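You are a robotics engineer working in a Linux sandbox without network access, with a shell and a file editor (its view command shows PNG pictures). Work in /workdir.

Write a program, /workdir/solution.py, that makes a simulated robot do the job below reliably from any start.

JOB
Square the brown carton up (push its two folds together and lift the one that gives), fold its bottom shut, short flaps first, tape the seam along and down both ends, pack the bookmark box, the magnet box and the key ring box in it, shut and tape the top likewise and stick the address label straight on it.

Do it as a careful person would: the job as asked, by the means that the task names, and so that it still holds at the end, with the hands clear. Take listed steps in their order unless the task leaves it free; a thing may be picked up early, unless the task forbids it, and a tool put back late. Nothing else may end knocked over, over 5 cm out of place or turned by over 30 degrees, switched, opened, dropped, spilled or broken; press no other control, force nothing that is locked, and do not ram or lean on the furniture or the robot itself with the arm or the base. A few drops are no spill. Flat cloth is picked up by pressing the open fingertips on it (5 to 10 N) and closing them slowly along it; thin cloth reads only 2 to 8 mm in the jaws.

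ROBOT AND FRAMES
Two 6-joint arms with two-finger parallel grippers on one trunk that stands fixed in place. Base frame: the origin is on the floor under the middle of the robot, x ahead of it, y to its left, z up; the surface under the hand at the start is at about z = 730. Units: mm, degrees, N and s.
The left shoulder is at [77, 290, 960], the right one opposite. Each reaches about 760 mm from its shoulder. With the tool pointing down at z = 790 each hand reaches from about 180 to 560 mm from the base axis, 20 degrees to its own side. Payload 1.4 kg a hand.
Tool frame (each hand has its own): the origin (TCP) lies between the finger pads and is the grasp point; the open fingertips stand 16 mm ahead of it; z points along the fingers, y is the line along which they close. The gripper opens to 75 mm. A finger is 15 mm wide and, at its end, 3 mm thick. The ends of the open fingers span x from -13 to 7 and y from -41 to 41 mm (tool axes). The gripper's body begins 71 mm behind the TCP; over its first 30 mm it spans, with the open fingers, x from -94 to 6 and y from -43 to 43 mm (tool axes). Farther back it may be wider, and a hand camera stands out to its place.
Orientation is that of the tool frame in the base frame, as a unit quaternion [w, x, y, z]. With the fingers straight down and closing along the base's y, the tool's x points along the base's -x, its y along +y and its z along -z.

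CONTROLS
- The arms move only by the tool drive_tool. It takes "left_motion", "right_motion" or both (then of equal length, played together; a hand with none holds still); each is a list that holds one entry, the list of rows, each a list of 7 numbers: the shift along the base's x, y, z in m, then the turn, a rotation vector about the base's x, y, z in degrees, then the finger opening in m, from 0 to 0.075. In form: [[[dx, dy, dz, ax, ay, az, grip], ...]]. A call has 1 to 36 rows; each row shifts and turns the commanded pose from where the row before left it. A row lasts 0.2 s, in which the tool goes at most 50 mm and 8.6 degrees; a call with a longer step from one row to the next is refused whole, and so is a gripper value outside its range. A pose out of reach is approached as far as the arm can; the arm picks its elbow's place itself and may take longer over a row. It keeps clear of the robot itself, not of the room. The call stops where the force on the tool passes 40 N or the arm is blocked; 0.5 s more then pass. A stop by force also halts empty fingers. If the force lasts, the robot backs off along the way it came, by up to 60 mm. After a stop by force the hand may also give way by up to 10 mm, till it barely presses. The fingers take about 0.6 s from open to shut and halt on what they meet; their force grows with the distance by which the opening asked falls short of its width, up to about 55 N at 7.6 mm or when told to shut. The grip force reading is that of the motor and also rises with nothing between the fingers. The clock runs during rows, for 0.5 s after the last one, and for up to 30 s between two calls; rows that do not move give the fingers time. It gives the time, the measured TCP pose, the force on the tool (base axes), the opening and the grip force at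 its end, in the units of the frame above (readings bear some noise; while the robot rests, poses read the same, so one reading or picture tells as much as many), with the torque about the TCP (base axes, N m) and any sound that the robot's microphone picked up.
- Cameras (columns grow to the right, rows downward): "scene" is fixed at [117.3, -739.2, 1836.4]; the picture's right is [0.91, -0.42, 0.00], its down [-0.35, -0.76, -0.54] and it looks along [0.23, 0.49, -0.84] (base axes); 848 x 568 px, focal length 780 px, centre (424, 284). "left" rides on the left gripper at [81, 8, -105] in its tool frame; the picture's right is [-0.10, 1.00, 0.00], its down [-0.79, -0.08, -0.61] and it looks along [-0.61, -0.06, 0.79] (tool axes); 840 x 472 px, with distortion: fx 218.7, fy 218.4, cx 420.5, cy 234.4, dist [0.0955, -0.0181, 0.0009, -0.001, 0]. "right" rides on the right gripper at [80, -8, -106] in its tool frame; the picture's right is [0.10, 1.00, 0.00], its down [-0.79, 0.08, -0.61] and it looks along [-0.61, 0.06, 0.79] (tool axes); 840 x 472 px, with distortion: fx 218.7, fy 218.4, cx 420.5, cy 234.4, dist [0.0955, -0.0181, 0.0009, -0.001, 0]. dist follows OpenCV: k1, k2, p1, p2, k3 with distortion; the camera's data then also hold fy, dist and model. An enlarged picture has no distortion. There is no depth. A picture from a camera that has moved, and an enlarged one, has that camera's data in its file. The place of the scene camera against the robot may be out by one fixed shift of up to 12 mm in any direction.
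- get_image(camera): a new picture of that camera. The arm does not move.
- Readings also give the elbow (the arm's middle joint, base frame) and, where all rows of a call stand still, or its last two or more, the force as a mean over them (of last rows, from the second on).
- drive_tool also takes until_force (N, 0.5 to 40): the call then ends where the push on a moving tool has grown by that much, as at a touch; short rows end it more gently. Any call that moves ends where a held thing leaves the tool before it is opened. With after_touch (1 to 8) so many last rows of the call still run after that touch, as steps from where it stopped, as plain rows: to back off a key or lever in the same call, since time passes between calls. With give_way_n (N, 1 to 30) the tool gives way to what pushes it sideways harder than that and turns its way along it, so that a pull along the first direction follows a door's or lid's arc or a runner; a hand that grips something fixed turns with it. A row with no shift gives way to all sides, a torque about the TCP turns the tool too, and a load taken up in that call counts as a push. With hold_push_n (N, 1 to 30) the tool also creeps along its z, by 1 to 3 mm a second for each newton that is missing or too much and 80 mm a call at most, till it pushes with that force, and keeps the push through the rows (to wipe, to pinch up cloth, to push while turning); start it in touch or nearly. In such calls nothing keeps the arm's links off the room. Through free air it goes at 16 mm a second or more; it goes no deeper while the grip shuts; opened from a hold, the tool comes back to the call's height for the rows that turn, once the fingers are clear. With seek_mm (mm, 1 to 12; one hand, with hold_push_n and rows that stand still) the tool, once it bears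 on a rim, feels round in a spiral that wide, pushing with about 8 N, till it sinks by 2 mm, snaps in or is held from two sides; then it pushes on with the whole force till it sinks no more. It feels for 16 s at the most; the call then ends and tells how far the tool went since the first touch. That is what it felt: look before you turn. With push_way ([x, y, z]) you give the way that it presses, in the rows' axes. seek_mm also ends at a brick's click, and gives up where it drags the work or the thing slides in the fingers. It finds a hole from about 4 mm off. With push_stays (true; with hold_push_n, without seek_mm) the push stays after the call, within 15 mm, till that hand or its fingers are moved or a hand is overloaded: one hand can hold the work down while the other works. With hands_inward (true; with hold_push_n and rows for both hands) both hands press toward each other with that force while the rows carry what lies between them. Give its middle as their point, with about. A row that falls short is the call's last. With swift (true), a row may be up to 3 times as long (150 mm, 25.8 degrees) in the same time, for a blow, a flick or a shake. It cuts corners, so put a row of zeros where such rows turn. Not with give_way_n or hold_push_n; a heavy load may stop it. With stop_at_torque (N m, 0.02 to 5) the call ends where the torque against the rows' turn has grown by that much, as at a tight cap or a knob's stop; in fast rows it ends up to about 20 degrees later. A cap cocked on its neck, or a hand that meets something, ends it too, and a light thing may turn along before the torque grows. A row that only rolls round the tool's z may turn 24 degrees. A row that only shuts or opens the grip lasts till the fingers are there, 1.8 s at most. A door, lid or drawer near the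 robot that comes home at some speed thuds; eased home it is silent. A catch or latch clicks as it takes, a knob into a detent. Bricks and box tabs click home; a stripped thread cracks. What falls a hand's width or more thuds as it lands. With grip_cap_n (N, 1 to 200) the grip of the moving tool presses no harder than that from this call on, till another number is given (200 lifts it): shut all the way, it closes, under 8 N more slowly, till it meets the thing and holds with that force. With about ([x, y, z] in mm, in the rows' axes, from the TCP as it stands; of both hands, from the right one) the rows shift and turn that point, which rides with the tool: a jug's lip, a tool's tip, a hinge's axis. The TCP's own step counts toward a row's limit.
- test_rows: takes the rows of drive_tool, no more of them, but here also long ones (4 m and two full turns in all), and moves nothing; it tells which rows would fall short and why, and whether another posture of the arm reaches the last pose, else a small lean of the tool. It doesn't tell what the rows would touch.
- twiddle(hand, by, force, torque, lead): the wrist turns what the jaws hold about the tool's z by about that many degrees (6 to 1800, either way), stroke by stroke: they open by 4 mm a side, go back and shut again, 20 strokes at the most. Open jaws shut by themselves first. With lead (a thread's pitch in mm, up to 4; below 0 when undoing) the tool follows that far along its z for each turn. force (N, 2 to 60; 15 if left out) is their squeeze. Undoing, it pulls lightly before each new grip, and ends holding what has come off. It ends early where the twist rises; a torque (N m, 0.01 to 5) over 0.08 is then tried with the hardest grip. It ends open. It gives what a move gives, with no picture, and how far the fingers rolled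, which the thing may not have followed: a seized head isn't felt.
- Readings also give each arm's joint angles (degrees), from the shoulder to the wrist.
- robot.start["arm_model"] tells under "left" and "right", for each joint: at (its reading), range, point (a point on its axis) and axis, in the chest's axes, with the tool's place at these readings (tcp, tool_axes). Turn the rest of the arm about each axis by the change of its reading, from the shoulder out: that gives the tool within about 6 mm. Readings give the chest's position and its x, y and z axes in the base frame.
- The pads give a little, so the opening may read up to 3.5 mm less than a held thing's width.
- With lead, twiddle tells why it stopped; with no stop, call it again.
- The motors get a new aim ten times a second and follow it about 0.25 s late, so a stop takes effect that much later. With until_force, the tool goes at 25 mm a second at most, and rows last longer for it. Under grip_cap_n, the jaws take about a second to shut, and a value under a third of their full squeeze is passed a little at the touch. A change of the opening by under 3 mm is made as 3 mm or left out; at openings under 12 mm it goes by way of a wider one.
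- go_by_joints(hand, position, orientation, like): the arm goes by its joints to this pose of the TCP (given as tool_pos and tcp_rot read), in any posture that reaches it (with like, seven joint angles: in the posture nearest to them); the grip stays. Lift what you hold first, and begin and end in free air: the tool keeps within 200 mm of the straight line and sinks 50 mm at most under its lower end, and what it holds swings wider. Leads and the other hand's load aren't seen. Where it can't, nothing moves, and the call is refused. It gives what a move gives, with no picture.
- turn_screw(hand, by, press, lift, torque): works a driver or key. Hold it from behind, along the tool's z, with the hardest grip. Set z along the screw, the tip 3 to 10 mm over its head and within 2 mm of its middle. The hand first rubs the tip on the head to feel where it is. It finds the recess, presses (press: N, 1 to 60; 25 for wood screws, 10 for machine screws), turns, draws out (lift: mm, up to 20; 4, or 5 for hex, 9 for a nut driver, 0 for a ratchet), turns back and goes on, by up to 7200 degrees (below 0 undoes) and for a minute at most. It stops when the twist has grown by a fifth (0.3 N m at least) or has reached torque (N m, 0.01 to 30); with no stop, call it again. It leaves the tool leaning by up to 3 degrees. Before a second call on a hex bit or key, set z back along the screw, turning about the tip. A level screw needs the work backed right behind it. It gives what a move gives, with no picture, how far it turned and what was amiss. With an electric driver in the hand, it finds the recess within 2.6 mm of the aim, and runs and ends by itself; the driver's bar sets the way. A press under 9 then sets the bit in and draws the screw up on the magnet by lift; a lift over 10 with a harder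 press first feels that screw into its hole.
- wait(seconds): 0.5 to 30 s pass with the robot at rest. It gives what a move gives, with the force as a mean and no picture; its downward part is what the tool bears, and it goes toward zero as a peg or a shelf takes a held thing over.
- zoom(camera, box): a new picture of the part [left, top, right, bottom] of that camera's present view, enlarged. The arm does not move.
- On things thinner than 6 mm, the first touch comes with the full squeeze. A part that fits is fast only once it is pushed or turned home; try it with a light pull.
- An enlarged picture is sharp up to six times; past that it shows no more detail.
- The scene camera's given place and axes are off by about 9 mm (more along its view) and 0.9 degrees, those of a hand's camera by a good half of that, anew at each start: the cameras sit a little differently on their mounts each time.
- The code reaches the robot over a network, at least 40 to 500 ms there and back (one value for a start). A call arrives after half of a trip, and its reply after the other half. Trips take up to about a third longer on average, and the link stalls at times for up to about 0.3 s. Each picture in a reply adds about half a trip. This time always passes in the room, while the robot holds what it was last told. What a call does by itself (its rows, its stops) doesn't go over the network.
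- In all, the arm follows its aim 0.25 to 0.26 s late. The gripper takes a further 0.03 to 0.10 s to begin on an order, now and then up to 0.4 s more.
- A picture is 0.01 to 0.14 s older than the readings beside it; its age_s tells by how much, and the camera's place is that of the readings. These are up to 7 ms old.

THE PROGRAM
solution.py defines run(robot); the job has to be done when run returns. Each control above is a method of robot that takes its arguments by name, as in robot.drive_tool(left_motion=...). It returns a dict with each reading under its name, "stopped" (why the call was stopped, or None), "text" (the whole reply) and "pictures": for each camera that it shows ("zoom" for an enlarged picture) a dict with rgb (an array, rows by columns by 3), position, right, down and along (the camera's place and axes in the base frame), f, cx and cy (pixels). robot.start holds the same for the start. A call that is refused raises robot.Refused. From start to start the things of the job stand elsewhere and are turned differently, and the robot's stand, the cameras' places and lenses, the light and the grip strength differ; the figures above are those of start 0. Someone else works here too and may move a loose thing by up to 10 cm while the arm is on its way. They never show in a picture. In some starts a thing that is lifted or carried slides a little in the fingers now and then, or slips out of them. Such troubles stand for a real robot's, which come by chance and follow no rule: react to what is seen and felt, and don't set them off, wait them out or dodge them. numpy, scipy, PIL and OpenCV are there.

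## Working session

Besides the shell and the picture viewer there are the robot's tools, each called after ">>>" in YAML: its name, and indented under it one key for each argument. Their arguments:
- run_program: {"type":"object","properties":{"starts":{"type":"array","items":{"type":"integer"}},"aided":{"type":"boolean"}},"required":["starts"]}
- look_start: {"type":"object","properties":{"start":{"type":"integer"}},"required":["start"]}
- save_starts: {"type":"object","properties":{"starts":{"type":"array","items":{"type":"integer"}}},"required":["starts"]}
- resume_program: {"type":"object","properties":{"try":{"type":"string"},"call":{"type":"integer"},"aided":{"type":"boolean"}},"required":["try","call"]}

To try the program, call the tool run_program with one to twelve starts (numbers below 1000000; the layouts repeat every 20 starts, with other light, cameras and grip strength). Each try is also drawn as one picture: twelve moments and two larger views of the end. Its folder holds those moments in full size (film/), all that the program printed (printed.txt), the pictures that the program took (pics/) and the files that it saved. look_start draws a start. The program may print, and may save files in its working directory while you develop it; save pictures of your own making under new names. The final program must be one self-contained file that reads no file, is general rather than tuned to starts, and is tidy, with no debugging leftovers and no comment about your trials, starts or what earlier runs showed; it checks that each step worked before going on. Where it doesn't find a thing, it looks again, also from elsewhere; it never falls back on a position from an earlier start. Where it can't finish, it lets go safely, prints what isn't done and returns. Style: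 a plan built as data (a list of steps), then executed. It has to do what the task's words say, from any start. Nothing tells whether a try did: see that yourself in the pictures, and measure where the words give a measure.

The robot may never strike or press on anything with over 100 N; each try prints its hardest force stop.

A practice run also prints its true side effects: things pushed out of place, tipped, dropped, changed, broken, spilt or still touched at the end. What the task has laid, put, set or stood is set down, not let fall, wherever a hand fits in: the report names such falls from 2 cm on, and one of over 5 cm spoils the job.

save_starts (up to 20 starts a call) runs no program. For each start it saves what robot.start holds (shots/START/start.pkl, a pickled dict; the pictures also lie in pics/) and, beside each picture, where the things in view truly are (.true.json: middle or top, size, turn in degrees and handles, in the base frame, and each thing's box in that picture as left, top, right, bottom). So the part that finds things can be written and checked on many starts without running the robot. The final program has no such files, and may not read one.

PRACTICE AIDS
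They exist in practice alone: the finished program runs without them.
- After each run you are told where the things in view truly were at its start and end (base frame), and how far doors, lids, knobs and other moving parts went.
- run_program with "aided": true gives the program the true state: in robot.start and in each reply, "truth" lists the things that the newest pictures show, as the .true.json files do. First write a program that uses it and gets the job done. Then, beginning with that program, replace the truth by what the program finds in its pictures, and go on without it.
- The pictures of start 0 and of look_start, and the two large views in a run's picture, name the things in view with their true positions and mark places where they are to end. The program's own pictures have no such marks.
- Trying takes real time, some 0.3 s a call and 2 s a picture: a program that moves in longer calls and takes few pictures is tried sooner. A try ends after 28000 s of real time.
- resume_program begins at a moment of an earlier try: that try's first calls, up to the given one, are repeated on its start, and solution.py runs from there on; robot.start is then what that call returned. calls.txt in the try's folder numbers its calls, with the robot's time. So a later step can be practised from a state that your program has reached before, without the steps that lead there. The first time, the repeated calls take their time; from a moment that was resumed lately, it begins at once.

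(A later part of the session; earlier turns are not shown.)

```bash
cd /workdir/fin; cat g_clear.py k_turn.py m_label.py
```

```text
# ---------------------------------------------------------------- picking things up and making room

WORK_EDGE = 85  # the carton is worked on to the right of this y
GUN_EDGE = -520  # the tape gun waits to the right of this y
GRASP_HEIGHT = 22
LEAN_LIFT = 0.6  # mm per degree, which keeps the lower finger off the table
Grasp = namedtuple("Grasp", "tilt offset flip lean rise", defaults=(0,))
Grasp.__doc__ = """How a box is taken across its width: the tool's tilt and place along it, its heading, its
lean across it, and how much higher than usual it stays."""
BOX_GRASPS = [Grasp(*values, lean) for lean in (0, 12, -12) for values in nearest_first(both_ways(10, 4), (0, 15, -15), (0, 180))]


def box_aim(box, grasp):
    """The open hand round a box."""
    height = box.floor + GRASP_HEIGHT - 0.1 * abs(grasp.tilt) + LEAN_LIFT * abs(grasp.lean) + grasp.rise
    rotation = box.rotation @ rx(grasp.lean) @ leaning(grasp.flip, grasp.tilt)
    return Aim(at_height(box.at(grasp.offset, 0, 0), height), rotation, min(75.0, box.size[1] + 18 + 0.5 * abs(grasp.lean)))


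def grasp_ease(job, hand, name, box, grasp, floor):
    aim = box_aim(box, grasp)
    least = job.rig.ease([{hand: aim}, {hand: aim.up(60)}], [name], floor)
    if box.floor < TABLE_Z + 15:
        tips = np.array([aim.point + aim.rotation @ (x, y * (aim.grip / 2 + 3), 0) for x in (-15, 3) for y in (1, -1)])
        least = min(least, gaps(tips, stacked([job.things["table"].desk()])).min())
    return least


def pick_box(job, hand, name, grasp):
    rig = job.rig
    job.approach(name, {hand: box_aim(job.things[name], grasp).up(60).gripping(75.0)})
    box = job.things[name]
    aim = box_aim(box, grasp)
    rig.move({hand: aim.up(38)})
    rig.settle(hand)
    if rig.move({hand: aim}, speed=5, touch=7):
        rig.move({hand: aim.up(60)})
        job.find(name, hand)
        raise Trouble(f"the fingers met something beside the {name}")
    rig.settle(hand)
    rig.grip([hand], 0.0, 14)
    if not -7 < rig[hand].gap() - box.size[1] < 3 + 0.5 * abs(grasp.lean):
        rig.grip([hand], aim.grip)
        rig.move({hand: aim.up(60)})
        raise Trouble(f"the {name} is not between the fingers")
    job.take(hand, name, box_aim(box, grasp._replace(lean=0)).up(LEAN_LIFT * abs(grasp.lean)), box.size[1] - 2)
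    rig.move({hand: rig[hand].aim.up(55)}, speed=12)


def set_down(job, hand, target):
    """Lowers what the hand holds onto the target's place and lets go of it."""
    rig, arm = job.rig, job.rig[hand]
    aim = arm.cargo.aim_for(target)
    rig.move({hand: aim.up(14)}, speed=12)
    arm.correct(0.85, UP)
    rig.move({hand: aim.up(6)}, speed=4)
    rig.move({hand: aim}, speed=3, grip_cap_n=14)
    opening = min(75.0, job.loads[hand].gap + (38 if isinstance(target, Gun) else 20))
    job.leave(hand, target)
    rig.grip([hand], opening)
    rig.move({hand: arm.aim.up(75)}, loose=True)


def put_back(job, hand):
    """Sets the hand's load down where it was taken from."""
    origin = job.loads[hand].origin
    job.rig.travel({hand: job.rig[hand].cargo.aim_for(origin).up(60)}, speed=30)
    set_down(job, hand, origin)


def move_box(job, hand, name, target, grasp):
    rig = job.rig
    job.park(OTHER[hand])
    pick_box(job, hand, name, grasp)
    there = box_aim(target, grasp._replace(lean=0))
    rig.travel({hand: there.up(55).gripping(0.0)}, speed=30)
    set_down(job, hand, target)
    rig.grip([hand], 75.0)
    if not job.glance(name, [hand]):
        job.find(name, hand)


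def best_move(job, hand, name, targets, enough=12):
    """The first of the targets that a box can be moved to with ease: the target and grasp, and the margin."""
    grasps = ((grasp, grasp_ease(job, hand, name, job.things[name], grasp, 2)) for grasp in BOX_GRASPS)
    grasps = list(itertools.islice(((grasp, margin) for grasp, margin in grasps if margin > 2), 30))

    def score(option, floor):
        target, (grasp, margin) = option
        return margin if margin <= floor else min(margin, grasp_ease(job, hand, name, target, grasp._replace(lean=0), floor))

    option, margin = best(itertools.product(targets, grasps), score, min(enough, max([0] + [m for _, m in grasps])))
    return option and (option[0], option[1][0]), margin


def box_places(job, name):
    """Free places for a box left of the work, the most out of the way first."""
    box, table = job.things[name], job.things["table"]
    solids, places = job.rig.solids("table", name), []
    for x, y, yaw in itertools.product(range(30, 400, 15), range(-220, 170, 12), (0, 90, 30, -30)):
        place = box.laid(table, table.at(x, y, 0), yaw)
        local = (place.outline - table.centre) @ table.rotation
        if place.floor > TABLE_Z + 15:
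            safe = local[:, 0].max() < 205 and x < 165 and local[:, 1].min() > 5 and y > 45
        else:
            safe = table.overhang(place.outline) < 12 and gaps(place.outline, stacked([table.desk()])).min() > 12
        jaws = np.array([place.at(k, side * (box.size[1] / 2 + 14), 0) for k in (-15, 15) for side in (1, -1)])
        if (safe and place.outline[:, 1].min() > WORK_EDGE + 15 and place.centre[0] > 215
                and gaps(place.outline, solids).min() > 19 and gaps(jaws, solids).min() > 10):
            places.append((max(-y, y / 2 + 60) + 0.15 * x + 0.2 * abs(yaw), place))
    places = [place for _, place in sorted(places, key=lambda entry: entry[0])][:120]
    return [place.placed(place.centre, place.yaw + flip) for place in places for flip in (0, 180)]


def staging(job, names):
    """Moves that get these boxes out of the way one after the other, or None."""
    before, moves = dict(job.things), []
    for name in names:
        move, margin = best_move(job, LEFT, name, box_places(job, name))
        if margin < 2:
            break
        moves.append((name, *move))
        job.things[name] = move[0]
    job.things.update(before)
    return moves if len(moves) == len(names) else None


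def clearing(job):
    """The fewest moves that make room for the carton."""
    in_the_way = {name for name in BOXES if job.things[name].outline[:, 1].min() < WORK_EDGE}
    for order in (order for count in range(4) for order in itertools.permutations(BOXES, count)):
        moves = staging(job, order) if in_the_way <= set(order) else None
        if moves is not None:
            return moves
    raise Trouble("there is no room to set the boxes aside")


def clear_boxes(job):
    """Sets the boxes that lie in the way of the carton aside, to the left."""
    for name, target, grasp in clearing(job):
        move_box(job, LEFT, name, target, grasp)


# -- the tape gun

def gun_aim(gun, along, tool):
    return Aim(gun.at(along, -17, 0), gun.rotation @ tool, 60.0)


def carrying_grasp(gun, along=-60, tilt=10):
    return gun_aim(gun, along, leaning(0, tilt))


def working_grasp(gun, tilt=18):
    return gun_aim(gun, -38, leaning(0, tilt, 180))


def gun_moments(aim):
    return [{RIGHT: aim}, {RIGHT: aim.up(90)}]


def pick_gun(job, grasp):
    rig = job.rig
    job.find(GUN, RIGHT)
    job.approach(GUN, {RIGHT: grasp(job.things[GUN]).up(90).gripping(75.0)})
    aim = grasp(job.things[GUN])
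    rig.move({RIGHT: aim.up(45)})
    rig.settle(RIGHT)
    if rig.move({RIGHT: aim}, speed=5, touch=7):
        rig.move({RIGHT: aim.up(90)})
        raise Trouble("the fingers met something beside the tape gun's handle")
    rig.settle(RIGHT)
    rig.grip([RIGHT], 0.0)
    if not 17 < rig[RIGHT].gap() < 26:
        rig.grip([RIGHT], aim.grip)
        rig.move({RIGHT: aim.up(90)})
        raise Trouble("the tape gun's handle is not between the fingers")
    job.take(RIGHT, GUN, rig[RIGHT].here(), rig[RIGHT].gap())


def shift_gun(job, target):
    """Carries the gun, just off the table, to another place."""
    rig, gun = job.rig, job.things[GUN]
    grasp = choose(itertools.product((-60, -85, -110), (0, 10, 20, 30, 38, -10)), lambda grasp, floor: rig.ease(
        [moment for place in (gun, target) for moment in gun_moments(carrying_grasp(place, *grasp))], [GUN], floor),
        "move the tape gun", enough=12)
    pick_gun(job, lambda place: carrying_grasp(place, *grasp))
    cargo, lifted = rig[RIGHT].cargo, rig[RIGHT].aim.up(18)
    job.gun_home = job.gun_home or job.loads[RIGHT].origin
    rig.move({RIGHT: lifted}, {RIGHT: cargo.aim_for(target).up(18)}, speed=10, turn=4)
    set_down(job, RIGHT, target)
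    job.find(GUN, RIGHT)
    if displacement(job.things[GUN], target) > 25:
        raise Trouble("the tape gun is not where it was to be set down")


def ready_gun(job):
    """Lays the gun out of the carton's way, turned so that it can be taken for taping."""
    gun = job.things[GUN]

    def score(place, floor):
        moments = gun_moments(carrying_grasp(place)) + gun_moments(working_grasp(place))
        return min(job.rig.ease(moments, [GUN], floor), job.space(place, GUN, overhang=70),
                   GUN_EDGE + 25 - place.outline[:, 1].max())

    spots = itertools.product(range(280, 480, 20), range(-700, -520, 20), (35, 45, 55))
    places = sorted((gun.placed(vec(x, y, 0), yaw) for x, y, yaw in spots), key=lambda place: displacement(gun, place))
    job.park(LEFT)
    shift_gun(job, choose(places, score, "lay the tape gun ready"))


def return_gun(job):
    job.park(LEFT)
    shift_gun(job, job.things[GUN].placed(job.gun_home.centre, job.gun_home.yaw))


# ---------------------------------------------------------------- turning the carton over

def best_tool(job, usual, moments, floor=-math.inf, enough=12):
    """Of the tool orientations round a usual heading, tilt and roll: the one that suits the moments, and the margin."""
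    tools = (leaning(*np.add(usual, change)) for change in nearest_first(both_ways(20, 2), both_ways(10, 1), both_ways(30, 1)))
    return best(tools, lambda tool, low: job.rig.ease(moments(tool), [CARTON], max(low, floor)), enough)


def steering_tip(carton, hand, tool, off=0):
    """The fingertips on a long wall, where they turn the carton to the left."""
    return tip_at(carton.at(SIDE[hand] * (86.4 + off), SIDE[hand] * 70, 15), tool)


def steering_tools(job, target, floor=-math.inf):
    def moments(hand, tool):
        return [{hand: steering_tip(job.carton, hand, tool, 25).up(60)},
                *({hand: steering_tip(place, hand, tool), "at": place} for place in (job.carton, target))]
    return {hand: best_tool(job, usual, partial(moments, hand), floor) for hand, usual in ((LEFT, (-100, 50, -150)), (RIGHT, (80, 40, 150)))}


def steer(job, target):
    """Turns and slides the upright carton between two fingertips."""
    rig, tools = job.rig, steering_tools(job, target)

    def tips(place, off=0, up=0):
        return {hand: steering_tip(place, hand, tools[hand][0], off).up(up) for hand in HANDS}

    job.approach(CARTON, tips(job.carton, 25, 60))
    rig.move(tips(job.carton, 25))
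    rig.settle(*HANDS)
    rig.move(*(tips(place) for place in [job.carton, *between(job.carton, target, 4)]), speed=8)
    job.carton = target
    rig.move(tips(target, 25), tips(target, 25, 60))
    if not job.glance(CARTON, HANDS, spans={"x": 21, "y": 21, "yaw": 12}):
        job.find(CARTON, RIGHT)


def tipped(carton, angle):
    """The carton, standing on its flaps, tipped about the lower edge of the near one."""
    rotation = carton.rotation @ ry(-angle)
    return replace(carton, centre=carton.at(-83.4, 0, -131) + rotation @ (83.4, 0, 131), rotation=rotation)


def lying(carton):
    """The carton once it has been tipped onto its near wall, with its open end as the one to be worked on."""
    return Carton(tipped(carton, 90).centre, rz(carton.yaw + 180) @ ry(-90), under=90.0).resting()


def tipping_push(carton, tool, angle, off=0):
    return tip_at(tipped(carton, angle).at(86.4 + off, 0, 37), tool)


def foot_stop(carton, tool, off=0):
    return tip_at(carton.at(-88.4 - off, 0, -123), tool)


def receiver(carton, angle, back=0):
    """The right fingers under the upper edge of the near wall."""
    rotation = sideways(carton.yaw - 15, np.interp(angle, (70, 85), (15, 30)), 1)
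    point = tipped(carton, angle).at(-83.4, 0, 53) + (22 - back) * rotation[:, 2] - 6 * UP
    return tip_at(at_height(point, max(point[2], TABLE_Z + 7)), rotation)


def tipping_tools(job, carton, floor=-math.inf):
    def pushes(tool):
        return [{LEFT: tipping_push(carton, tool, angle), "at": tipped(carton, angle)} for angle in (0, 20, 40)]

    def stops(tool):
        return [{RIGHT: foot_stop(carton, tool), "at": tipped(carton, 20)}, {RIGHT: foot_stop(carton, tool, 40).up(60)}]

    return {LEFT: best_tool(job, (-80, 50, -90), pushes, floor), RIGHT: best_tool(job, (60, 60, 90), stops, floor)}


def packing_stands(carton):
    spots = nearest_first(both_ways(20, 2), both_ways(20, 2), both_ways(10, 1))
    upright = Carton(vec(0, 0, 0), np.eye(3), under=carton.under).resting()
    return [upright.placed(vec(400 + x, -200 + y, 0), yaw - 165) for x, y, yaw in spots]


def second_raisings(job, carton, count=12):
    stands = [stand for stand in packing_stands(carton) if job.space(stand, CARTON) > 25][:count]
    pinches = nearest_first((-30, 0, -60), (30, 45, 15), (20, 28, 35))
    return (raising(carton, stand, along, skew, dip, -1) for stand in stands for along, skew, dip in pinches)


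def turning_ease(job, carton, floor):
    moments = [{RIGHT: receiver(carton, angle, back)} for angle, back in ((44, 40), (44, 0), (70, 0), (85, 0), (85, 45))]
    least = carton_ease(job, moments, [tipped(carton, angle) for angle in (0, 45, 90)], floor)
    for tools in (tipping_tools, steering_tools):
        if least > floor:
            least = min(least, *(margin for _, margin in tools(job, carton, floor).values()))
    if least > floor:
        ways = second_raisings(job, lying(carton), 1)
        least = min(least, best(ways, lambda way, low: raising_ease(job, way, max(low, floor)), least)[1])
    return least


def set_sideways(job):
    """Turns the carton until it can be tipped to the right."""
    job.find(CARTON, RIGHT)
    spots = nearest_first(both_ways(15, 2), both_ways(20, 2), both_ways(6, 1))
    target = choose((job.carton.placed(vec(400 + x, -50 + y, 0), 78 + yaw) for x, y, yaw in spots),
                    partial(turning_ease, job), "turn the carton over", enough=10, least=-2)
    for _ in range(3):
        if abs(wrap(job.carton.yaw - target.yaw)) < 7 and norm(job.carton.centre - target.centre) < 25:
            return
        steer(job, target)


def tip_over(job):
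    """Tips the carton with the left hand and lowers it onto its side with the right."""
    rig = job.rig
    (push_tool, _), (stop_tool, _) = tipping_tools(job, job.carton).values()
    job.approach(CARTON, {LEFT: tipping_push(job.carton, push_tool, 0, 25), RIGHT: foot_stop(job.carton, stop_tool, 40).up(60)})
    carton = job.carton
    push, stop = partial(tipping_push, carton, push_tool), partial(foot_stop, carton, stop_tool)
    rig.move({LEFT: push(0, 20), RIGHT: stop(20).up(6)})
    rig.settle(*HANDS)
    rig.move({RIGHT: stop()}, speed=8)
    rig.move(*({LEFT: push(angle)} for angle in range(0, 21, 5)), speed=6)
    rig.move({RIGHT: stop(20).back(70)}, {RIGHT: receiver(carton, 44, 40)})
    rig.settle(RIGHT)
    rig.move({RIGHT: receiver(carton, 44)}, speed=15)
    rig.move(*({LEFT: push(angle)} for angle in range(25, 41, 5)), speed=6)
    rig.move({LEFT: push(40, 30)})
    rig.move(*({RIGHT: receiver(carton, angle)} for angle in range(50, 86, 5)), speed=8)
    rig.move({RIGHT: receiver(carton, 85, 45)}, speed=5)
    job.carton = lying(carton)
    rig.move({RIGHT: rig[RIGHT].aim.up(100)})
    job.find(CARTON, LEFT, SIDES, {"x": 21, "y": 21, "yaw": 12})


def stand_on_bottom(job):
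    if not job.carton.upright:
        raise_carton(job, LEFT, partial(second_raisings, job))
        job.carton = job.carton.turned_about()
    job.park(LEFT)
    job.find(CARTON, RIGHT, SIDES, {"x": 21, "y": 21, "yaw": 12})


# ---------------------------------------------------------------- the label

LABEL_PINCH = vec(-3, 0, 16)  # in the tool frame
LABEL_ACROSS = 38  # from the seam to the label's middle
Hold = namedtuple("Hold", "skew dip side")


def label_pinch(feeder, hold, depth):
    """The left fingers above and below the label's free end, so deep over it."""
    rotation = sideways(feeder.yaw + hold.skew, hold.dip, hold.side)
    point = feeder.at(20 - LABEL_HALF[0], 0, 0) + (depth - 20) * rz(feeder.yaw + hold.skew)[:, 0]
    return tip_at(point, rotation, 26.0, LABEL_PINCH)


def label_lay(carton, hold, along, up):
    rotation = sideways(carton.yaw - 90 + hold.skew, hold.dip + 5, hold.side)
    return tip_at(carton.at(LABEL_ACROSS, along, 52.7 + up), rotation, 0.0, LABEL_PINCH)


def dab(carton, tool, along, up=0, across=0):
    return tip_at(carton.at(LABEL_ACROSS + across, along, 52.7 + up), tool)


def dabbing_tool(job, hold, floor=-math.inf):
    def moments(tool):
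        return [{RIGHT: dab(job.carton, tool, -60, 70)}, {RIGHT: dab(job.carton, tool, 42, 0, 20)},
                {RIGHT: dab(job.carton, tool, -15), LEFT: label_lay(job.carton, hold, 37, 8)}]
    return best_tool(job, (job.carton.yaw + 30, 25, -30), moments, floor)


def peeling(feeder, hold):
    aim = label_pinch(feeder, hold, 20).gripping(0.0)
    return [aim.moved(feeder.rotation @ (-back, 0, up)) for back, up in ((20, 5), (60, 15), (100, 35), (125, 70))]


def label_hold(job, floor=-math.inf):
    """The way of holding the label that suits both the feeder and the carton, and the margin."""
    feeder, carton = job.things[FEEDER], job.carton

    def score(hold, low):
        taking = [label_pinch(feeder, hold, -35), label_pinch(feeder, hold, 20), *peeling(feeder, hold)]
        least = job.rig.ease([{LEFT: aim} for aim in taking], [FEEDER], max(low, floor))
        if least > max(low, floor):
            laying = [label_lay(carton, hold, along, up) for along, up in ((28, 85), (37, 8), (82, 8), (150, 50))]
            least = min(least, 4 + job.rig.ease([{LEFT: aim, "at": carton} for aim in laying], [CARTON]))
        return least

    return best((Hold(*values) for values in nearest_first(both_ways(12, 3), (15, 22), (1, -1))), score, 12)


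def make_way(job):
    """Slides the shut carton to where the label can be fetched and stuck on, unless it stands there."""
    job.find(FEEDER, LEFT)
    job.find(CARTON, RIGHT)

    def score(place, floor):
        if job.space(place, CARTON) < min(15, job.space(job.carton, CARTON)) or not slide_way(job, place):
            return -5
        with job.supposing(CARTON, place):
            hold, least = label_hold(job, floor)
            return min(least, dabbing_tool(job, hold, floor)[1]) if least > floor else least

    for _ in range(3):
        if score(job.carton, 5) > 5:
            return
        moves = nearest_first(both_ways(25, 3), range(0, -200, -25), both_ways(12, 3))
        drag(job, choose((job.carton.placed(job.carton.centre + (x, y, 0), job.carton.yaw + yaw) for x, y, yaw in moves),
                         score, "fetch the label", enough=11.9))


def take_label(job):
    rig = job.rig
    job.park(RIGHT)
    hold = label_hold(job)[0]
    job.approach(FEEDER, {LEFT: label_pinch(job.things[FEEDER], hold, -35).up(25)})
    feeder = job.things[FEEDER]
    rig.move({LEFT: label_pinch(feeder, hold, -25)})
    rig.settle(LEFT)
    rig.move({LEFT: label_pinch(feeder, hold, 20)}, speed=10)
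    rig.settle(LEFT)
    rig.grip([LEFT], 0.0)
    rig.move(*({LEFT: aim} for aim in peeling(feeder, hold)), speed=8)
    rig[LEFT].cargo = Label(vec(-3, 0, 16) + (0, 0, 37), np.column_stack([UP, (1, 0, 0), (0, 1, 0)]))
    return hold


def stick_label(job):
    rig = job.rig
    make_way(job)
    hold = take_label(job)
    tool = dabbing_tool(job, hold)[0]
    job.approach(CARTON, {LEFT: label_lay(job.carton, hold, 28, 85), RIGHT: dab(job.carton, tool, -60, 70)})
    carton = job.carton
    finger = partial(dab, carton, tool)
    for along, up in ((28, 55), (34, 30), (37, 8)):
        rig.move({LEFT: label_lay(carton, hold, along, up)}, speed=6)
        rig.settle(LEFT)
    rig.move({RIGHT: finger(-40, 25)})
    rig.settle(RIGHT)
    for along in (-40, -15):
        rig.move({RIGHT: finger(along, 12)}, {RIGHT: finger(along).pushing(-7 * UP)}, speed=4)
    rig[LEFT].cargo = None
    rig.grip([LEFT], 14.0)
    rig.move({LEFT: label_lay(carton, hold, 82, 8).gripping(14.0)}, speed=5, loose=True)
    rig.move({LEFT: label_lay(carton, hold, 150, 50).gripping(14.0), RIGHT: finger(-15, 14)})
    for along, across in ((15, 0), (42, -20), (42, 20), (-42, 20), (-42, -20)):
        over = {RIGHT: finger(along, 14, across)}
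        rig.move(over, speed=15)
        rig.move({RIGHT: finger(along, 0, across).pushing(-6 * UP)}, over, speed=5)
    rig.move({RIGHT: finger(-40, 80)})
    job.park(*HANDS)
```

```bash
cd /workdir/dev; cat bld S T ed.py; cat hook.py 2>/dev/null | head -150; ls
```

```text
#!/usr/bin/env python3
"""bld final | bld [from=RUN:STEP] [stop=STEP] [tries=N] [dev files]"""
import sys,glob,zlib,base64,os,py_compile
src=''.join(open(f).read() for f in sorted(glob.glob('/workdir/fin/[a-z]_*.py'))); o=dict(a.split('=') for a in sys.argv[1:] if '=' in a)
if sys.argv[1:]!=['final']:
    src+='\n\n'
    if 'from' in o:
        r,k=o['from'].split(':'); d=glob.glob(f'/workdir/runs/{r}' if '_' in r else f'/workdir/runs/{r}*')[0]; f=glob.glob(f'{d}/state{int(k):02d}_*.pkl')[0]; call=int(f[:-4].split('_')[-1])
        src+=f'RESUME=({int(k)},{base64.b64encode(zlib.compress(open(f,"rb").read()))!r},{call})\n'; print('resume',os.path.basename(d),call)
    if 'stop' in o: src+=f'STOP={o["stop"]}\n'
    if 'tries' in o: src+=f'DEV_TRIES={o["tries"]}\n'
    for f in ['hook.py']+[a for a in sys.argv[1:] if '=' not in a]: src+=open('/workdir/dev/'+f).read()
open('/workdir/solution.py','w').write(src); py_compile.compile('/workdir/solution.py',doraise=True)
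#!/bin/bash
# S RUN : one-line summaries of all tries of a run number (and later ones)
for d in $(ls -d /workdir/runs/* | awk -F/ -v n=$1 '{split($4,a,"_"); if (a[1]+0>=n+0) print}'); do
echo "$(basename $d): last step $(grep -E '^== [0-9]+ (done|FAILED)' $d/log.txt | tail -1 | cut -d' ' -f2,3) cpu $(grep -E '^== .* cpu' $d/log.txt | awk '{s+=$NF} END {print s}') rej $(grep -c REJECTED $d/log.txt)"; grep -E "^PRINT (Trying|About|Back)|Error" $d/log.txt | cut -c7-170 | sed 's/^/    /'; done
#!/bin/bash
# T RUN STEP [from] [to] : the log of one step
d=$(ls -d /workdir/runs/$1* | tail -1); awk -v s=$2 '$0 ~ "^== "s" "{p=1} p{print} $0 ~ "^== "s" (done|FAILED)"{exit}' $d/log.txt | grep -vE "${X:-(approach|park|view_from):[0-9]+/t [^>]*$|/s [^>]*$}" | sed -E 's/ t:[-0-9,]+$//; s/stopped in row//; s/ \((left|right) hand\)//; s/:[0-9]{3,4}\//\//' | sed -n "${3:-1},${4:-999}p" | cut -c1-${W:-150}
import os
def sub(f,a,b):
    f=f if '/' in f else '/workdir/fin/'+[n for n in sorted(os.listdir('/workdir/fin')) if n.startswith(f)][0]
    s=open(f).read(); assert s.count(a)==1,(f,s.count(a),a); open(f,'w').write(s.replace(a,b))


# ======================= DEV HOOKS =======================
import pickle, time, base64, zlib, traceback, copy, builtins, sys, types
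np.set_printoptions(precision=1, suppress=True, linewidth=200)
_log = open('log.txt', 'w')
def log(*a): builtins.print(*a, file=_log, flush=True)
class Spy:
    def __init__(s, rb):
        s.rb, s.start, s.Refused, s.n, s.truth, s.r, s.pics = rb, rb.start, rb.Refused, 0, {}, rb.start, 0
        s.note(rb.start)
    def note(s, r):
        for t in r.get('truth', []): s.truth[t['name'].replace('brown carton ', '')] = t
    def __getattr__(s, name):
        def call(**k):
            r = getattr(s.rb, name)(**k); s.n += 1; s.note(r)
            if name in ('get_image', 'zoom'): s.pics += 1; return r
            s.r = r
            extra = [(l if 'out of reach' in l else l.split(';')[0][:110]) for l in r['text'].split('\n') if l and not l.startswith(('left_', 'right_', 'time_s', 'chest', 'left joints', 'right joints'))]
            f = sys._getframe(1); names = []
            while f:
                if f.f_code.co_name not in ('send', '<lambda>', 'run', '<module>', 'follow') and 'solution' in f.f_code.co_filename: names.append(f'{f.f_code.co_name}:{f.f_lineno}' if f.f_code.co_name not in ('move', 'travel', 'grip', 'settle', 'feel_down') else f.f_code.co_name[0])
                f = f.f_back
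            hs = [h for h in HANDS if h + '_motion' in k]
            def true(h):
                q = vec(*r[h + '_joint angles'])[[0, 1, 3, 4, 5, 6]]; p, R = RIG[0][h].pose(q + RIG[0][h].model.error(q)); return p + R @ TIP
            def lag(h):
                if norm(r[h + '_contact_force']) < 7: return ''
                return ' d' + str(np.round(RIG[0][h].sent[0] + 1000 * np.sum(k[h + '_motion'][0], 0)[:3] - r[h + '_tool_pos']).astype(int).tolist())
            log(f'#{s.n}', '/'.join([n for n in names if len(n) > 1][:1] + [n for n in names if len(n) == 1][-1:]), *[f'{h[0].upper()}{true(h).round().astype(int).tolist()} F{np.round(r[h + "_contact_force"]).astype(int).tolist()} g{r[h + "_finger_gap"]:.0f}{lag(h)}'.replace(', ', ',') for h in hs], s.state(), *(['>>'] + extra if extra else []))
            return r
        return call
    def state(s):
        T = s.truth; f = lambda n: (f'{T[n]["now"]:.0f}' if n in T else '?')
        o = (f'c{np.round(s.carton()[0]).astype(int).tolist()}'.replace(', ', ',') + ' w' + f('left wall') if 'left wall' in T else '') + ''.join(' ' + e[0] + ':' + ','.join(f(f'{a} {e} flap') for a in ('left', 'right', 'front', 'back')) for e in ('bottom', 'top') if 'left wall' in T)
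        o = o.replace('-0,', '0,').replace('-0 ', '0 ')
        if o == getattr(s, 'last', None): return ''
        s.last = o; return o
    def carton(s):
        T = s.truth
        if 'right wall' in T: return ((vec(*T['left wall']['centre']) + T['right wall']['centre']) / 2,)
        return (vec(*T['left wall']['centre']),)
RIG = []; SPY = []; _views = open('views.pkl', 'wb')
_rig_init, _view_init = Rig.__init__, View.__init__
def _ri(self, robot): _rig_init(self, robot); RIG[:] = [self]
def _vi(self, rig, hand):
    _view_init(self, rig, hand); self.number = SPY[0].pics
    pickle.dump(dict({k: v for k, v in self.__dict__.items() if k not in ('rgb', 'free_range')}, truth=dict(SPY[0].truth), call=SPY[0].n), _views); _views.flush()
Rig.__init__, View.__init__ = _ri, _vi
class Pk(pickle.Pickler):
    def persistent_id(s, o):
        if isinstance(o, Spy): return 'robot'
        if isinstance(o, View): return 'view'
        if o is _Job: return 'class _Job'
        if isinstance(o, type) and globals().get(o.__name__) is o and o.__module__ not in ('builtins', 'numpy'): return 'class ' + o.__name__
class Un(pickle.Unpickler):
    def persistent_load(s, i): return SPY[0] if i == 'robot' else None if i == 'view' else globals()[i[6:]]
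def dump(o, name):
    with open(name, 'wb') as f: Pk(f).dump(o)
def undump(b):
    import io
    return Un(io.BytesIO(b)).load()
def upgrade(job):
    for k, v in dict(holding=False, loads={}, lost=set(), last_seen=None).items(): job.__dict__.setdefault(k, v)
    return job
_sight = Job.sight_load
def _sl(self, hand, cameras):
    arm = self.rig[hand]; a = arm.cargo; name = self.loads[hand].name
    if not globals().get('DRY'): dump(self, f'load{SPY[0].pics + len(cameras):03d}.pkl')
    try: _sight(self, hand, cameras)
    finally:
        b = arm.cargo; p = GUN_ROLLER if name == GUN else vec(0, 0, 0); T = SPY[0].truth if SPY[0] else {}
        log(f'  load {name.split()[0]} p{SPY[0] and SPY[0].pics} shift{(b.at(*p) - a.at(*p)).round(1).tolist()} turn{turn_of(a.rotation.T @ b.rotation).round(1).tolist()}', truth_error(name, b.carried(arm.here()), T))
Job.sight_load = _sl
def spy(robot): SPY[:] = [Spy(robot)]; return SPY[0]
_accept = Job.accept
def truth_error(name, thing, T):
    try:
        if name == CARTON:
            W = np.array([T[n + ' wall']['centre'] for n in ('left', 'right', 'back') if n + ' wall' in T], float)
            M = np.array([thing.at(*thing.wall(s)[0]) for s in SIDES]); E = M[cdist(W, M).argmin(1)] - W
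            return f'err{E.mean(0).round().astype(int).tolist()}~{np.abs(E - E.mean(0)).max():.0f} sh{thing.shear:.0f} fl{np.round(thing.flaps).astype(int).tolist()}'
        t = T[{GUN: 'teal tape gun', FEEDER: 'address label'}.get(name, name)]
        return f'err{(thing.centre - t["centre"]).round().astype(int).tolist()} {wrap(thing.yaw - t["yaw"], 0, 90):.1f}'
    except Exception as e: return '?'
def _acc(self, name, fit, *a):
    ok = _accept(self, name, fit, *a); t = fit.thing
    log(f'  see {name.split()[0]} p{SPY[0].pics} m{fit.match:.2f}/{fit.seen} {t.centre.round().astype(int).tolist()} y{t.yaw:.0f} {truth_error(name, t, SPY[0].truth)}'.replace(', ', ','), '' if ok else 'REJECTED')
    if not globals().get('DRY'): dump(dict(name=name, fit=fit, things=self.things, pics=SPY[0].pics, models={h: self.rig[h].model for h in HANDS}), f'fit{SPY[0].pics:03d}.pkl') if SPY[0].pics > 25 or RESUME else None
    return ok
Job.accept = _acc
RESUME = globals().get('RESUME'); STOP = globals().get('STOP', 999); TRIES = globals().get('DEV_TRIES', TRIES)
def print(*a): log('PRINT', *a)
_attempt, _run, _Job = attempt, run, Job
def attempt(job, step):
    if job.rig.heard: log('HEARD', *job.rig.heard); job.rig.heard.clear()
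    k = [id(s) for s in PLAN].index(id(step)); first = RESUME[0] if RESUME else 0
    if k < first or k > STOP: return True
    t = time.process_time(); log(f'== {k} {step.words}')
    try: ok = _attempt(job, step)
    except Exception: log(traceback.format_exc()[-900:]); raise
    log(f'== {k} {"done" if ok else "FAILED"} call {SPY[0].n + (RESUME[2] if RESUME else 0)} cpu {time.process_time() - t:.0f}')
    if ok: dump(job, f'state{k + 1:02d}_{SPY[0].n + (RESUME[2] if RESUME else 0)}.pkl')
    return ok
def run(robot):
    global Job
    robot = spy(robot)
    if RESUME:
        job = undump(zlib.decompress(base64.b64decode(RESUME[1]))); RIG[:] = [job.rig]; Job = lambda robot: job; upgrade(job)
        if globals().get('PATCH'): PATCH(job)
    _run(robot)
G
L
S
T
Z
a1.py
a2.py
a3.py
an.py
ba.py
ba2.py
ba3.py
ba4.py
bld
c1.py
c10.py
c11.py
c2.py
c3.py
c4.py
c5.py
c6.py
c7.py
c8.py
c9.py
cam.py
dry
dry2
dry3.py
e1.py
e2.py
ed.py
g1.py
g10.py
g11.py
g12.py
g13.py
g14.py
g15.py
g16.py
g2.py
g3.py
g4.py
g5.py
g6.py
g7.py
g8.py
g9.py
h1.py
hdr.py
hook.py
k1.py
k10.py
k11.py
k12.py
k13.py
k14.py
k2.py
k3.py
k4.py
k5.py
k6.py
k7.py
k8.py
k9.py
kin.py
lay.py
lib.py
mk
mont.py
off.py
p1.py
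p2.py
p3.py
p4.py
p5.py
p6.py
s1.py
t1.py
t10.py
t11.py
t12.py
t13.py
t14.py
t15.py
t16.py
t17.py
t18.py
t19.py
t2.py
t20.py
t21.py
t22.py
t23.py
t24.py
t25.py
t26.py
t27.py
t28.py
t29.py
t3.py
t30.py
t31.py
t32.py
t33.py
t34.py
t4.py
t5.py
t6.py
t7.py
t8.py
t9.py
u.py
why.py
```

```bash
cd /workdir/dev; cat why.py | head -70; cat dry3.py | head -120; ./S 086
```

```text
from dry3 import *
def part(i,n):
    F=2*len(FINGER)
    return 'finger' if i<F else 'body' if i<TOOL_BALLS-1 else 'cam' if i==TOOL_BALLS-1 else 'cargo' if i<n-ARM_BALLS else ['wrist']*3+['elbow']+['fore']*7+['upper']*5 and (['wrist']*3+['elbow']+['fore']*7+['upper']*5)[i-n+ARM_BALLS]
def why(job,moments,without=(CARTON,),below=20):
    rig=job.rig; out=[]
    for k,m in enumerate(moments):
        B=[]
        for h in sorted(m.keys()&HANDS):
            aim=m[h]; q,mg=rig[h].solve(aim)
            if q is None: out.append(f'{k}{h[0]}:far{mg:.0f}'); continue
            qr=q-rig[h].model.offsets; j=np.minimum(qr-LIMITS[:,0],LIMITS[:,1]-qr).argmin()
            if 3*mg<below: out.append(f'{k}{h[0]}:J{j+1}={qr[j]:.0f}({3*mg:.0f})')
            own=balls(h,rig[h].model.links(q),aim.grip,m.get('cargo',{}).get(h)); B.append(own)
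            S={'robot':ROBOT_BODY,**{n:t.blocks() for n,t in job.things.items() if n not in without and n!='table'}}
            for n,b in S.items():
                g=gaps(own[:-5,:3],stacked(b)).min(0)-own[:-5,3]
                if g.min()<below: out.append(f'{k}{h[0]}:{part(g.argmin(),len(own))}-{n.split()[0]}({g.min():.0f})')
            for n,b in (('table',job.things['table'].blocks()),('at',m['at'].blocks() if 'at' in m else [])):
                if not b: continue
                depth=np.linalg.norm(((own[:,:3]-aim.tcp)@aim.rotation-TIP)[:,::2],axis=1); depth[TOOL_BALLS:len(own)-ARM_BALLS]=0
                c=np.where(depth>26,(gaps(own[:,:3],stacked(b)).min(0)-own[:,3])*np.maximum(1,90/np.maximum(depth,1)),1e9)
                if c.min()<below: out.append(f'{k}{h[0]}:{part(c.argmin(),len(own))}-{n}({c.min():.0f})')
        if len(B)>1 and apart(*B)<below: out.append(f'{k}:arms({apart(*B):.0f})')
    return ' '.join(out)
def near(job,t,without=(CARTON,)):
    return ' '.join(f'{n.split()[0]}:{g:.0f}' for n,g in [(n,gaps(t.outline,stacked(b)).min()) for n,b in {'robot':ROBOT_BODY,**{n:x.blocks() for n,x in job.things.items() if n not in without and n!='table'}}.items()] if g<30)
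def state(n,k):
    job=undump(open(f'/tmp/off/dry{n}_{k}.pkl' if k else f'/tmp/off/fail{n}.pkl','rb').read()); job.rig.robot=Mock(upgrade(job)); return job
"""dry3.py FIRST LAST LAYOUTS... : plans steps on a mock from the surveyed state"""
import sys; sys.path.insert(0,'/workdir/dev')
from off import *
import time,traceback,io
mod.DRY=True; mod.print=print=builtins.print
class Mock:
    class Refused(Exception): pass
    def __init__(s,job): s.job=job; s.rows=0; s.calls=0; s.n=0; s.pics=0; s.truth={}
    def drive_tool(s,**k):
        rig=s.job.rig; r={**rig[LEFT].reading,**rig[RIGHT].reading,'stopped':None,'text':''}; s.calls+=1
        for h in HANDS:
            if h+'_motion' not in k: continue
            rows=k[h+'_motion'][0]; p,R=rig[h].sent; s.rows+=len(rows); assert 0<len(rows)<=36
            if k.get('until_force') in (4,5,6): rows=rows[:max(1,len(rows)//2)]; r['stopped']="as much as was asked; on the row's line"
            for w in rows:
                assert norm(w[:3])<.0501 and norm(w[3:6])<8.61 and 0<=w[6]<=.075,w
                p=p+np.array(w[:3])*1000; R=spin(w[3:6])@R; r[h+'_finger_gap']=w[6]*1000
            if r[h+'_finger_gap']==0:
                f=sys._getframe(); r[h+'_finger_gap']=rig[h].gap() if rig[h].cargo is not None else 3
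                while f:
                    if f.f_code.co_name=='pick_box': r[h+'_finger_gap']=BOXES[f.f_locals['name']][0][1]-2
                    if f.f_code.co_name=='pick_gun': r[h+'_finger_gap']=22
                    f=f.f_back
            q,m=inverse(h,p,R); x,y,z,w=Rotation.from_matrix(R).as_quat()
            r.update({h+'_tool_pos':p,h+'_tcp_rot':[w,x,y,z],h+'_joint angles':np.insert(q,2,0)})
        return r
    def wait(s,**k): return {**s.job.rig[LEFT].reading,**s.job.rig[RIGHT].reading,'stopped':None,'text':''}
class NoView:
    def __init__(s,rig,hand): rig.robot.pics+=1
mod.View=NoView; mod.locate=lambda t,*a,**k: Fit(t,1,1000); mod.refine=mod.locate; Job.accept=mod._accept; Job.sight_load=mod._sight; Rig.settle=lambda *a:None
_choose=mod.choose; CH=[]
def choose(options,score,what,enough=25,least=2):
    t=time.process_time(); o,m=best(options,score,enough)
    if not what.startswith('look') or m<least: CH.append(f'{"".join(w[0] for w in what.split())}:{m:.0f}'+(f'@{o.centre[0]:.0f},{o.centre[1]:.0f},{o.yaw:.0f}' if isinstance(o,Thing) else f'={o}' if isinstance(o,(int,float)) else '')+(f'({time.process_time()-t:.0f}s)' if time.process_time()-t>4 else ''))
    if m<least: raise Trouble('no room to '+what)
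    return o
mod.choose=choose
def surveyed(n):
    f=sorted(g for g in glob.glob('/workdir/runs/*/state01_*.pkl') if int(g.split('start')[1].split('/')[0])%20==n and int(g.split('/')[3][:3])>=72)
    if f: return undump(open(f[-1],'rb').read())
    job=obj('072_start6','state01'); T=true_things(n); th=job.things
    if os.path.exists(f'/tmp/off/things{n}.pkl'):
        L=undump(open(f'/tmp/off/things{n}.pkl','rb').read())
        for t in L:
            name={Feeder:FEEDER,Carton:CARTON,Gun:GUN,Table:'table',Leaflet:'leaflet'}.get(type(t)) or next(k for k in BOXES if BOXES[k][0]==tuple(t.size))
            th[name]=t
        return job
if __name__=='__main__':
  first,last=int(sys.argv[1]),int(sys.argv[2])
  for n in map(int,sys.argv[3:] or range(20)):
    job=surveyed(n) if first==1 else undump(open(f'/tmp/off/dry{n}_{first}.pkl','rb').read()) if os.path.exists(f'/tmp/off/dry{n}_{first}.pkl') else None
    if job is None: continue
    m=job.rig.robot=Mock(upgrade(job)); CH.clear(); t=time.process_time(); res='ok'
    for k in range(first,last+1):
        if os.path.exists(f'/tmp/off/dry{n}_{k+1}.pkl'): os.remove(f'/tmp/off/dry{n}_{k+1}.pkl')
    for k in range(first,last+1):
        try: PLAN[k].action(job,*PLAN[k].arguments)
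        except Exception as e:
            res=f'FAIL {k} {e!r:.90} '+' '.join(f'{f.name}:{f.lineno}' for f in traceback.extract_tb(e.__traceback__)[1:][-4:]); job.rig.robot=None; dump(job,f'/tmp/off/fail{n}.pkl'); break
        job.rig.robot=None; dump(job,f'/tmp/off/dry{n}_{k+1}.pkl'); job.rig.robot=m
    print(n,res,f'{m.calls}c {m.pics}p {time.process_time()-t:.0f}s',*(CH if os.environ.get('V') or res!='ok' else []),flush=True)
086_start2: last step 18 FAILED cpu 138 rej 28
    Trying to square the carton up: left hand out of reach, approached as far as the arm can: row 7 (row 7: the arm can't take that pose from this posture.
    About to fold the top's long flaps: the carton has moved.
    Trying to fold the top's long flaps: no free way for the left hand.
    Trying to fold the top's long flaps: no free way for the left hand.
    Trying to fold the top's long flaps: no free way for the left hand.
086_start4: last step 3 FAILED cpu 126 rej 9
    Trying to square the carton up: right hand out of reach, approached as far as the arm can: row 1 (row 1: the arm would meet the other arm.
    Backing off: left hand out of reach, approached as far as the arm can: row 2 (row 2: the arm would meet the other arm.
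    Trying to square the carton up: left hand out of reach, approached as far as the arm can: row 23 (row 23: the arm would meet the other arm.
    Backing off: left hand out of reach, approached as far as the arm can: row 3 (row 3: the arm would meet the other arm.
    Trying to square the carton up: left hand out of reach, approached as far as the arm can: row 13 (row 13: the arm can't take that pose from this posture.
086_start6: last step 3 FAILED cpu 129 rej 3
    Trying to square the carton up: left hand out of reach, approached as far as the arm can: row 12 (row 12: the arm can't take that pose from this posture.
    Trying to square the carton up: left hand out of reach, approached as far as the arm can: row 10 (row 10: the arm can't take that pose from this posture.
    Trying to square the carton up: the carton's folds do not give.
086_start7: last step 7 FAILED cpu 73 rej 3
    Trying to fold the bottom's long flaps: the long flaps are not held down.
    Trying to fold the bottom's long flaps: the far flap is not between the fingers.
    Trying to fold the bottom's long flaps: the far flap is not between the fingers.
```

```bash
cd /workdir/dev; sed -i 's/sed -E .s\/ t:\[-0-9,\]+\$\/\/; /sed -E "$( [ $2 -ge 17 ] \&\& echo "s\/ b:[-0-9,]+\/\/" || echo "s\/ t:[-0-9,]+\\$\/\/")" | sed -E '"'"'/' T; cat T; ./T 086_start7 7 1 45; ./T 086_start2 18 1 40
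```

```text
#!/bin/bash
# T RUN STEP [from] [to] : the log of one step
d=$(ls -d /workdir/runs/$1* | tail -1); awk -v s=$2 '$0 ~ "^== "s" "{p=1} p{print} $0 ~ "^== "s" (done|FAILED)"{exit}' $d/log.txt | grep -vE "${X:-(approach|park|view_from):[0-9]+/t [^>]*$|/s [^>]*$}" | sed -E "$( [ $2 -ge 17 ] && echo "s/ b:[-0-9,]+//" || echo "s/ t:[-0-9,]+\$//")" | sed -E 's/stopped in row//; s/ \((left|right) hand\)//; s/:[0-9]{3,4}\//\//' | sed -n "${3:-1},${4:-999}p" | cut -c1-${W:-150}
== 7 fold the bottom's long flaps
  see carton p56 m0.68/1104 [383,-75,861] y2 err[4,5,0]~4 sh89 fl[1,65,2,68] 
#242 pinch_long/m L[458,52,976] F[2,0,0] g50 
#243 pinch_long/m L[461,0,964] F[-1,0,0] g50 
#244 pinch_long/g L[461,0,964] F[-1,0,0] g2 c[384,-81,861] w88 b:68,70,0,1
#245 fold_far/m L[416,6,965] F[2,0,1] g2 c[419,-106,862] w88 b:68,70,0,2
#246 fold_far/t R[377,-136,1026] F[-1,-1,-1] g75 c[420,-105,862] w88 b:68,70,0,2
  see carton p58 m0.72/2352 [417,-109,861] y45 err[-3,-4,-1]~1 sh87 fl[-5,64,4,72] 
#249 fold_far/m R[391,-135,941] F[-1,-1,-1] g74 
#251 fold_far/m R[396,-137,905] F[0,-1,3] g74 c[419,-104,861] w88 b:94,96,0,2
#252 bend_long/m L[392,-18,952] F[-1,1,2] g3 c[419,-106,862] w88 b:94,96,0,41
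#253 fold_far/m L[385,-28,935] F[-1,0,1] g2 R[470,-123,950] F[2,1,0] g0 c[419,-108,862] w88 b:87,89,0,65
#254 fold_far/m R[473,-121,940] F[1,-1,5] g0 c[420,-107,861] w88 b:87,89,0,66
#255 leave_long/g L[385,-27,934] F[0,0,0] g26 c[420,-107,861] w88 b:87,89,0,65
#256 leave_long/m L[339,2,935] F[1,-1,0] g26 
#257 fold_far/m R[469,-126,913] F[0,0,13] g0 d[-9,-10,-12] c[419,-108,861] w88 b:90,90,0,90
  see carton p59 m0.78/1216 [422,-115,861] y47 err[3,-8,0]~2 sh87 fl[88,76,3,88] 
#261 pinch_long/m L[273,-85,985] F[-1,2,-2] g50 
#263 pinch_long/m L[309,-118,959] F[-1,1,0] g50 
#264 pinch_long/g L[311,-118,960] F[0,1,1] g2 c[418,-108,861] w88 b:90,90,2,90
#265 bend_long/m L[328,-101,951] F[-1,2,0] g2 c[418,-110,862] w88 b:90,90,38,90
#266 leave_long/g L[328,-102,950] F[0,-1,-1] g34 c[417,-110,861] w88 b:90,90,34,90
#267 leave_long/m L[309,-58,974] F[1,-1,-1] g34 
  see carton p60 m0.68/1296 [421,-117,861] y46 err[4,-7,0]~1 sh87 fl[88,76,34,88] 
#271 fold_near/m L[340,-88,968] F[1,-2,1] g34 
#272 fold_near/m L[366,-79,923] F[-7,2,16] g34 d[-9,23,-23] c[421,-110,861] w88 b:90,90,80,90
#273 fold_near/m L[366,-77,918] F[-5,-1,15] g34 d[-18,33,-29] R[480,-129,916] F[1,2,-4] g0 c[422,-112,861] w88 b:90,90,83,90
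#274 fold_near/m R[470,-132,982] F[0,0,-1] g0 c[431,-110,861] w88 b:89,89,65,53
#275 fold_longs/t R[459,-250,1025] F[-1,0,0] g75 c[430,-110,861] w88 b:89,89,66,53
#276 fold_longs/t R[458,-250,1028] F[-1,-1,-1] g75 
  see carton p62 m0.63/3328 [429,-113,861] y43 err[-1,-2,0]~1 sh87 fl[88,76,93,88] REJECTED
PRINT Trying to fold the bottom's long flaps: the long flaps are not held down.
#279 free_hands:2901 
#280 back_off/m L[349,-61,1013] F[-1,-1,0] g61 c[440,-100,861] w88 b:89,89,42,53
#281 back_off/m R[444,-265,1074] F[-2,0,-2] g75 c[440,-100,861] w88 b:89,89,42,53
  see carton p63 m0.44/2048 [432,-105,861] y46 err[-9,-5,0]~5 sh86 fl[79,81,78,86] REJECTED
  see carton p63 m0.83/1904 [438,-101,861] y42 err[-2,-2,0]~1 sh89 fl[72,98,42,102] 
  see carton p64 m0.83/1440 [436,-101,861] y43 err[-4,-2,0]~1 sh89 fl[75,86,39,88] 
#290 pinch_long/m L[366,3,929] F[0,0,1] g50 
#293 pinch_long/m L[411,-26,928] F[-1,1,1] g50 c[472,-128,861] w88 b:89,89,42,53
#294 pinch_long/g L[412,-27,927] F[0,0,1] g0 
PRINT Trying to fold the bottom's long flaps: the far flap is not between the fingers.
#295 free_hands:2901 
#296 back_off/m L[369,2,980] F[1,-1,-1] g25 
  see carton p65 m0.65/1632 [440,-94,861] y40 err[-34,36,0]~5 sh94 fl[74,86,52,87] REJECTED
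== 18 fold the top's long flaps
  see carton p136 m0.94/1168 [374,-79,783] y-0 err[2,-2,1]~1 sh92 fl[-2,63,0,67] 
#692 pinch_long/m L[459,48,903] F[2,-1,0] g50 
#695 pinch_long/m L[458,-4,885] F[-1,-1,1] g50 
#696 pinch_long/g L[458,-3,884] F[0,-1,1] g3 c[372,-78,782] w89 t:65,68,-2,1
#697 fold_far/m L[432,14,884] F[2,0,3] g3 c[360,-102,782] w89 t:65,68,0,1
#698 fold_far/t R[392,-133,949] F[1,0,0] g75 c[430,-94,782] w89 t:65,68,0,1
  see carton p138 m0.92/2624 [429,-97,783] y46 err[0,-3,0]~1 sh91 fl[-5,64,1,67] 
#701 fold_far/m R[404,-120,865] F[-1,-1,0] g75 
#704 fold_far/m R[401,-119,826] F[0,3,3] g74 c[430,-94,782] w89 t:94,92,0,1
#705 bend_long/m L[406,-11,871] F[2,-1,2] g3 c[428,-96,782] w89 t:94,91,42,1
#706 fold_far/m L[399,-21,858] F[0,0,2] g3 R[479,-108,881] F[-1,0,2] g0 c[428,-98,782] w89 t:89,87,60,1
#707 fold_far/m R[481,-108,866] F[2,0,2] g0 
#708 leave_long/g L[400,-21,858] F[-1,0,0] g26 c[428,-98,782] w89 t:88,87,57,1
#709 leave_long/m L[350,5,863] F[0,0,-2] g26 
#710 fold_far/m R[480,-108,835] F[3,2,6] g0 d[-14,-16,-13] c[428,-98,782] w89 t:90,89,86,1
  see carton p139 m0.80/1360 [433,-97,783] y49 err[6,0,1]~3 sh91 fl[89,87,0,89] 
#714 pinch_long/m L[286,-76,906] F[1,1,1] g50 c[428,-98,782] w89 t:90,90,87,1
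#717 pinch_long/m L[323,-110,881] F[-1,2,0] g50 
#718 pinch_long/g L[322,-113,882] F[0,0,0] g3 c[426,-99,782] w89 t:90,90,88,0
#719 bend_long/m L[341,-90,873] F[-2,2,0] g3 c[422,-100,783] w89 t:90,90,90,39
#720 leave_long/g L[343,-90,873] F[0,0,0] g34 c[422,-100,782] w89 t:90,90,90,30
#721 leave_long/m L[322,-45,895] F[1,-2,-1] g34 
  see carton p140 m0.78/1312 [424,-106,783] y46 err[2,-6,1]~1 sh91 fl[89,87,30,89] 
PRINT About to fold the top's long flaps: the carton has moved.
PRINT Trying to fold the top's long flaps: no free way for the left hand.
#731 free_hands:2901 
  see carton p141 m0.87/1616 [414,-122,783] y41 err[1,-4,1]~1 sh92 fl[81,82,30,93] 
PRINT Trying to fold the top's long flaps: no free way for the left hand.
#736 free_hands:2901 
  see carton p142 m0.93/1840 [413,-122,783] y41 err[0,-4,1]~1 sh92 fl[85,83,30,97] 
PRINT Trying to fold the top's long flaps: no free way for the left hand.
== 18 FAILED call 741 cpu 4
```

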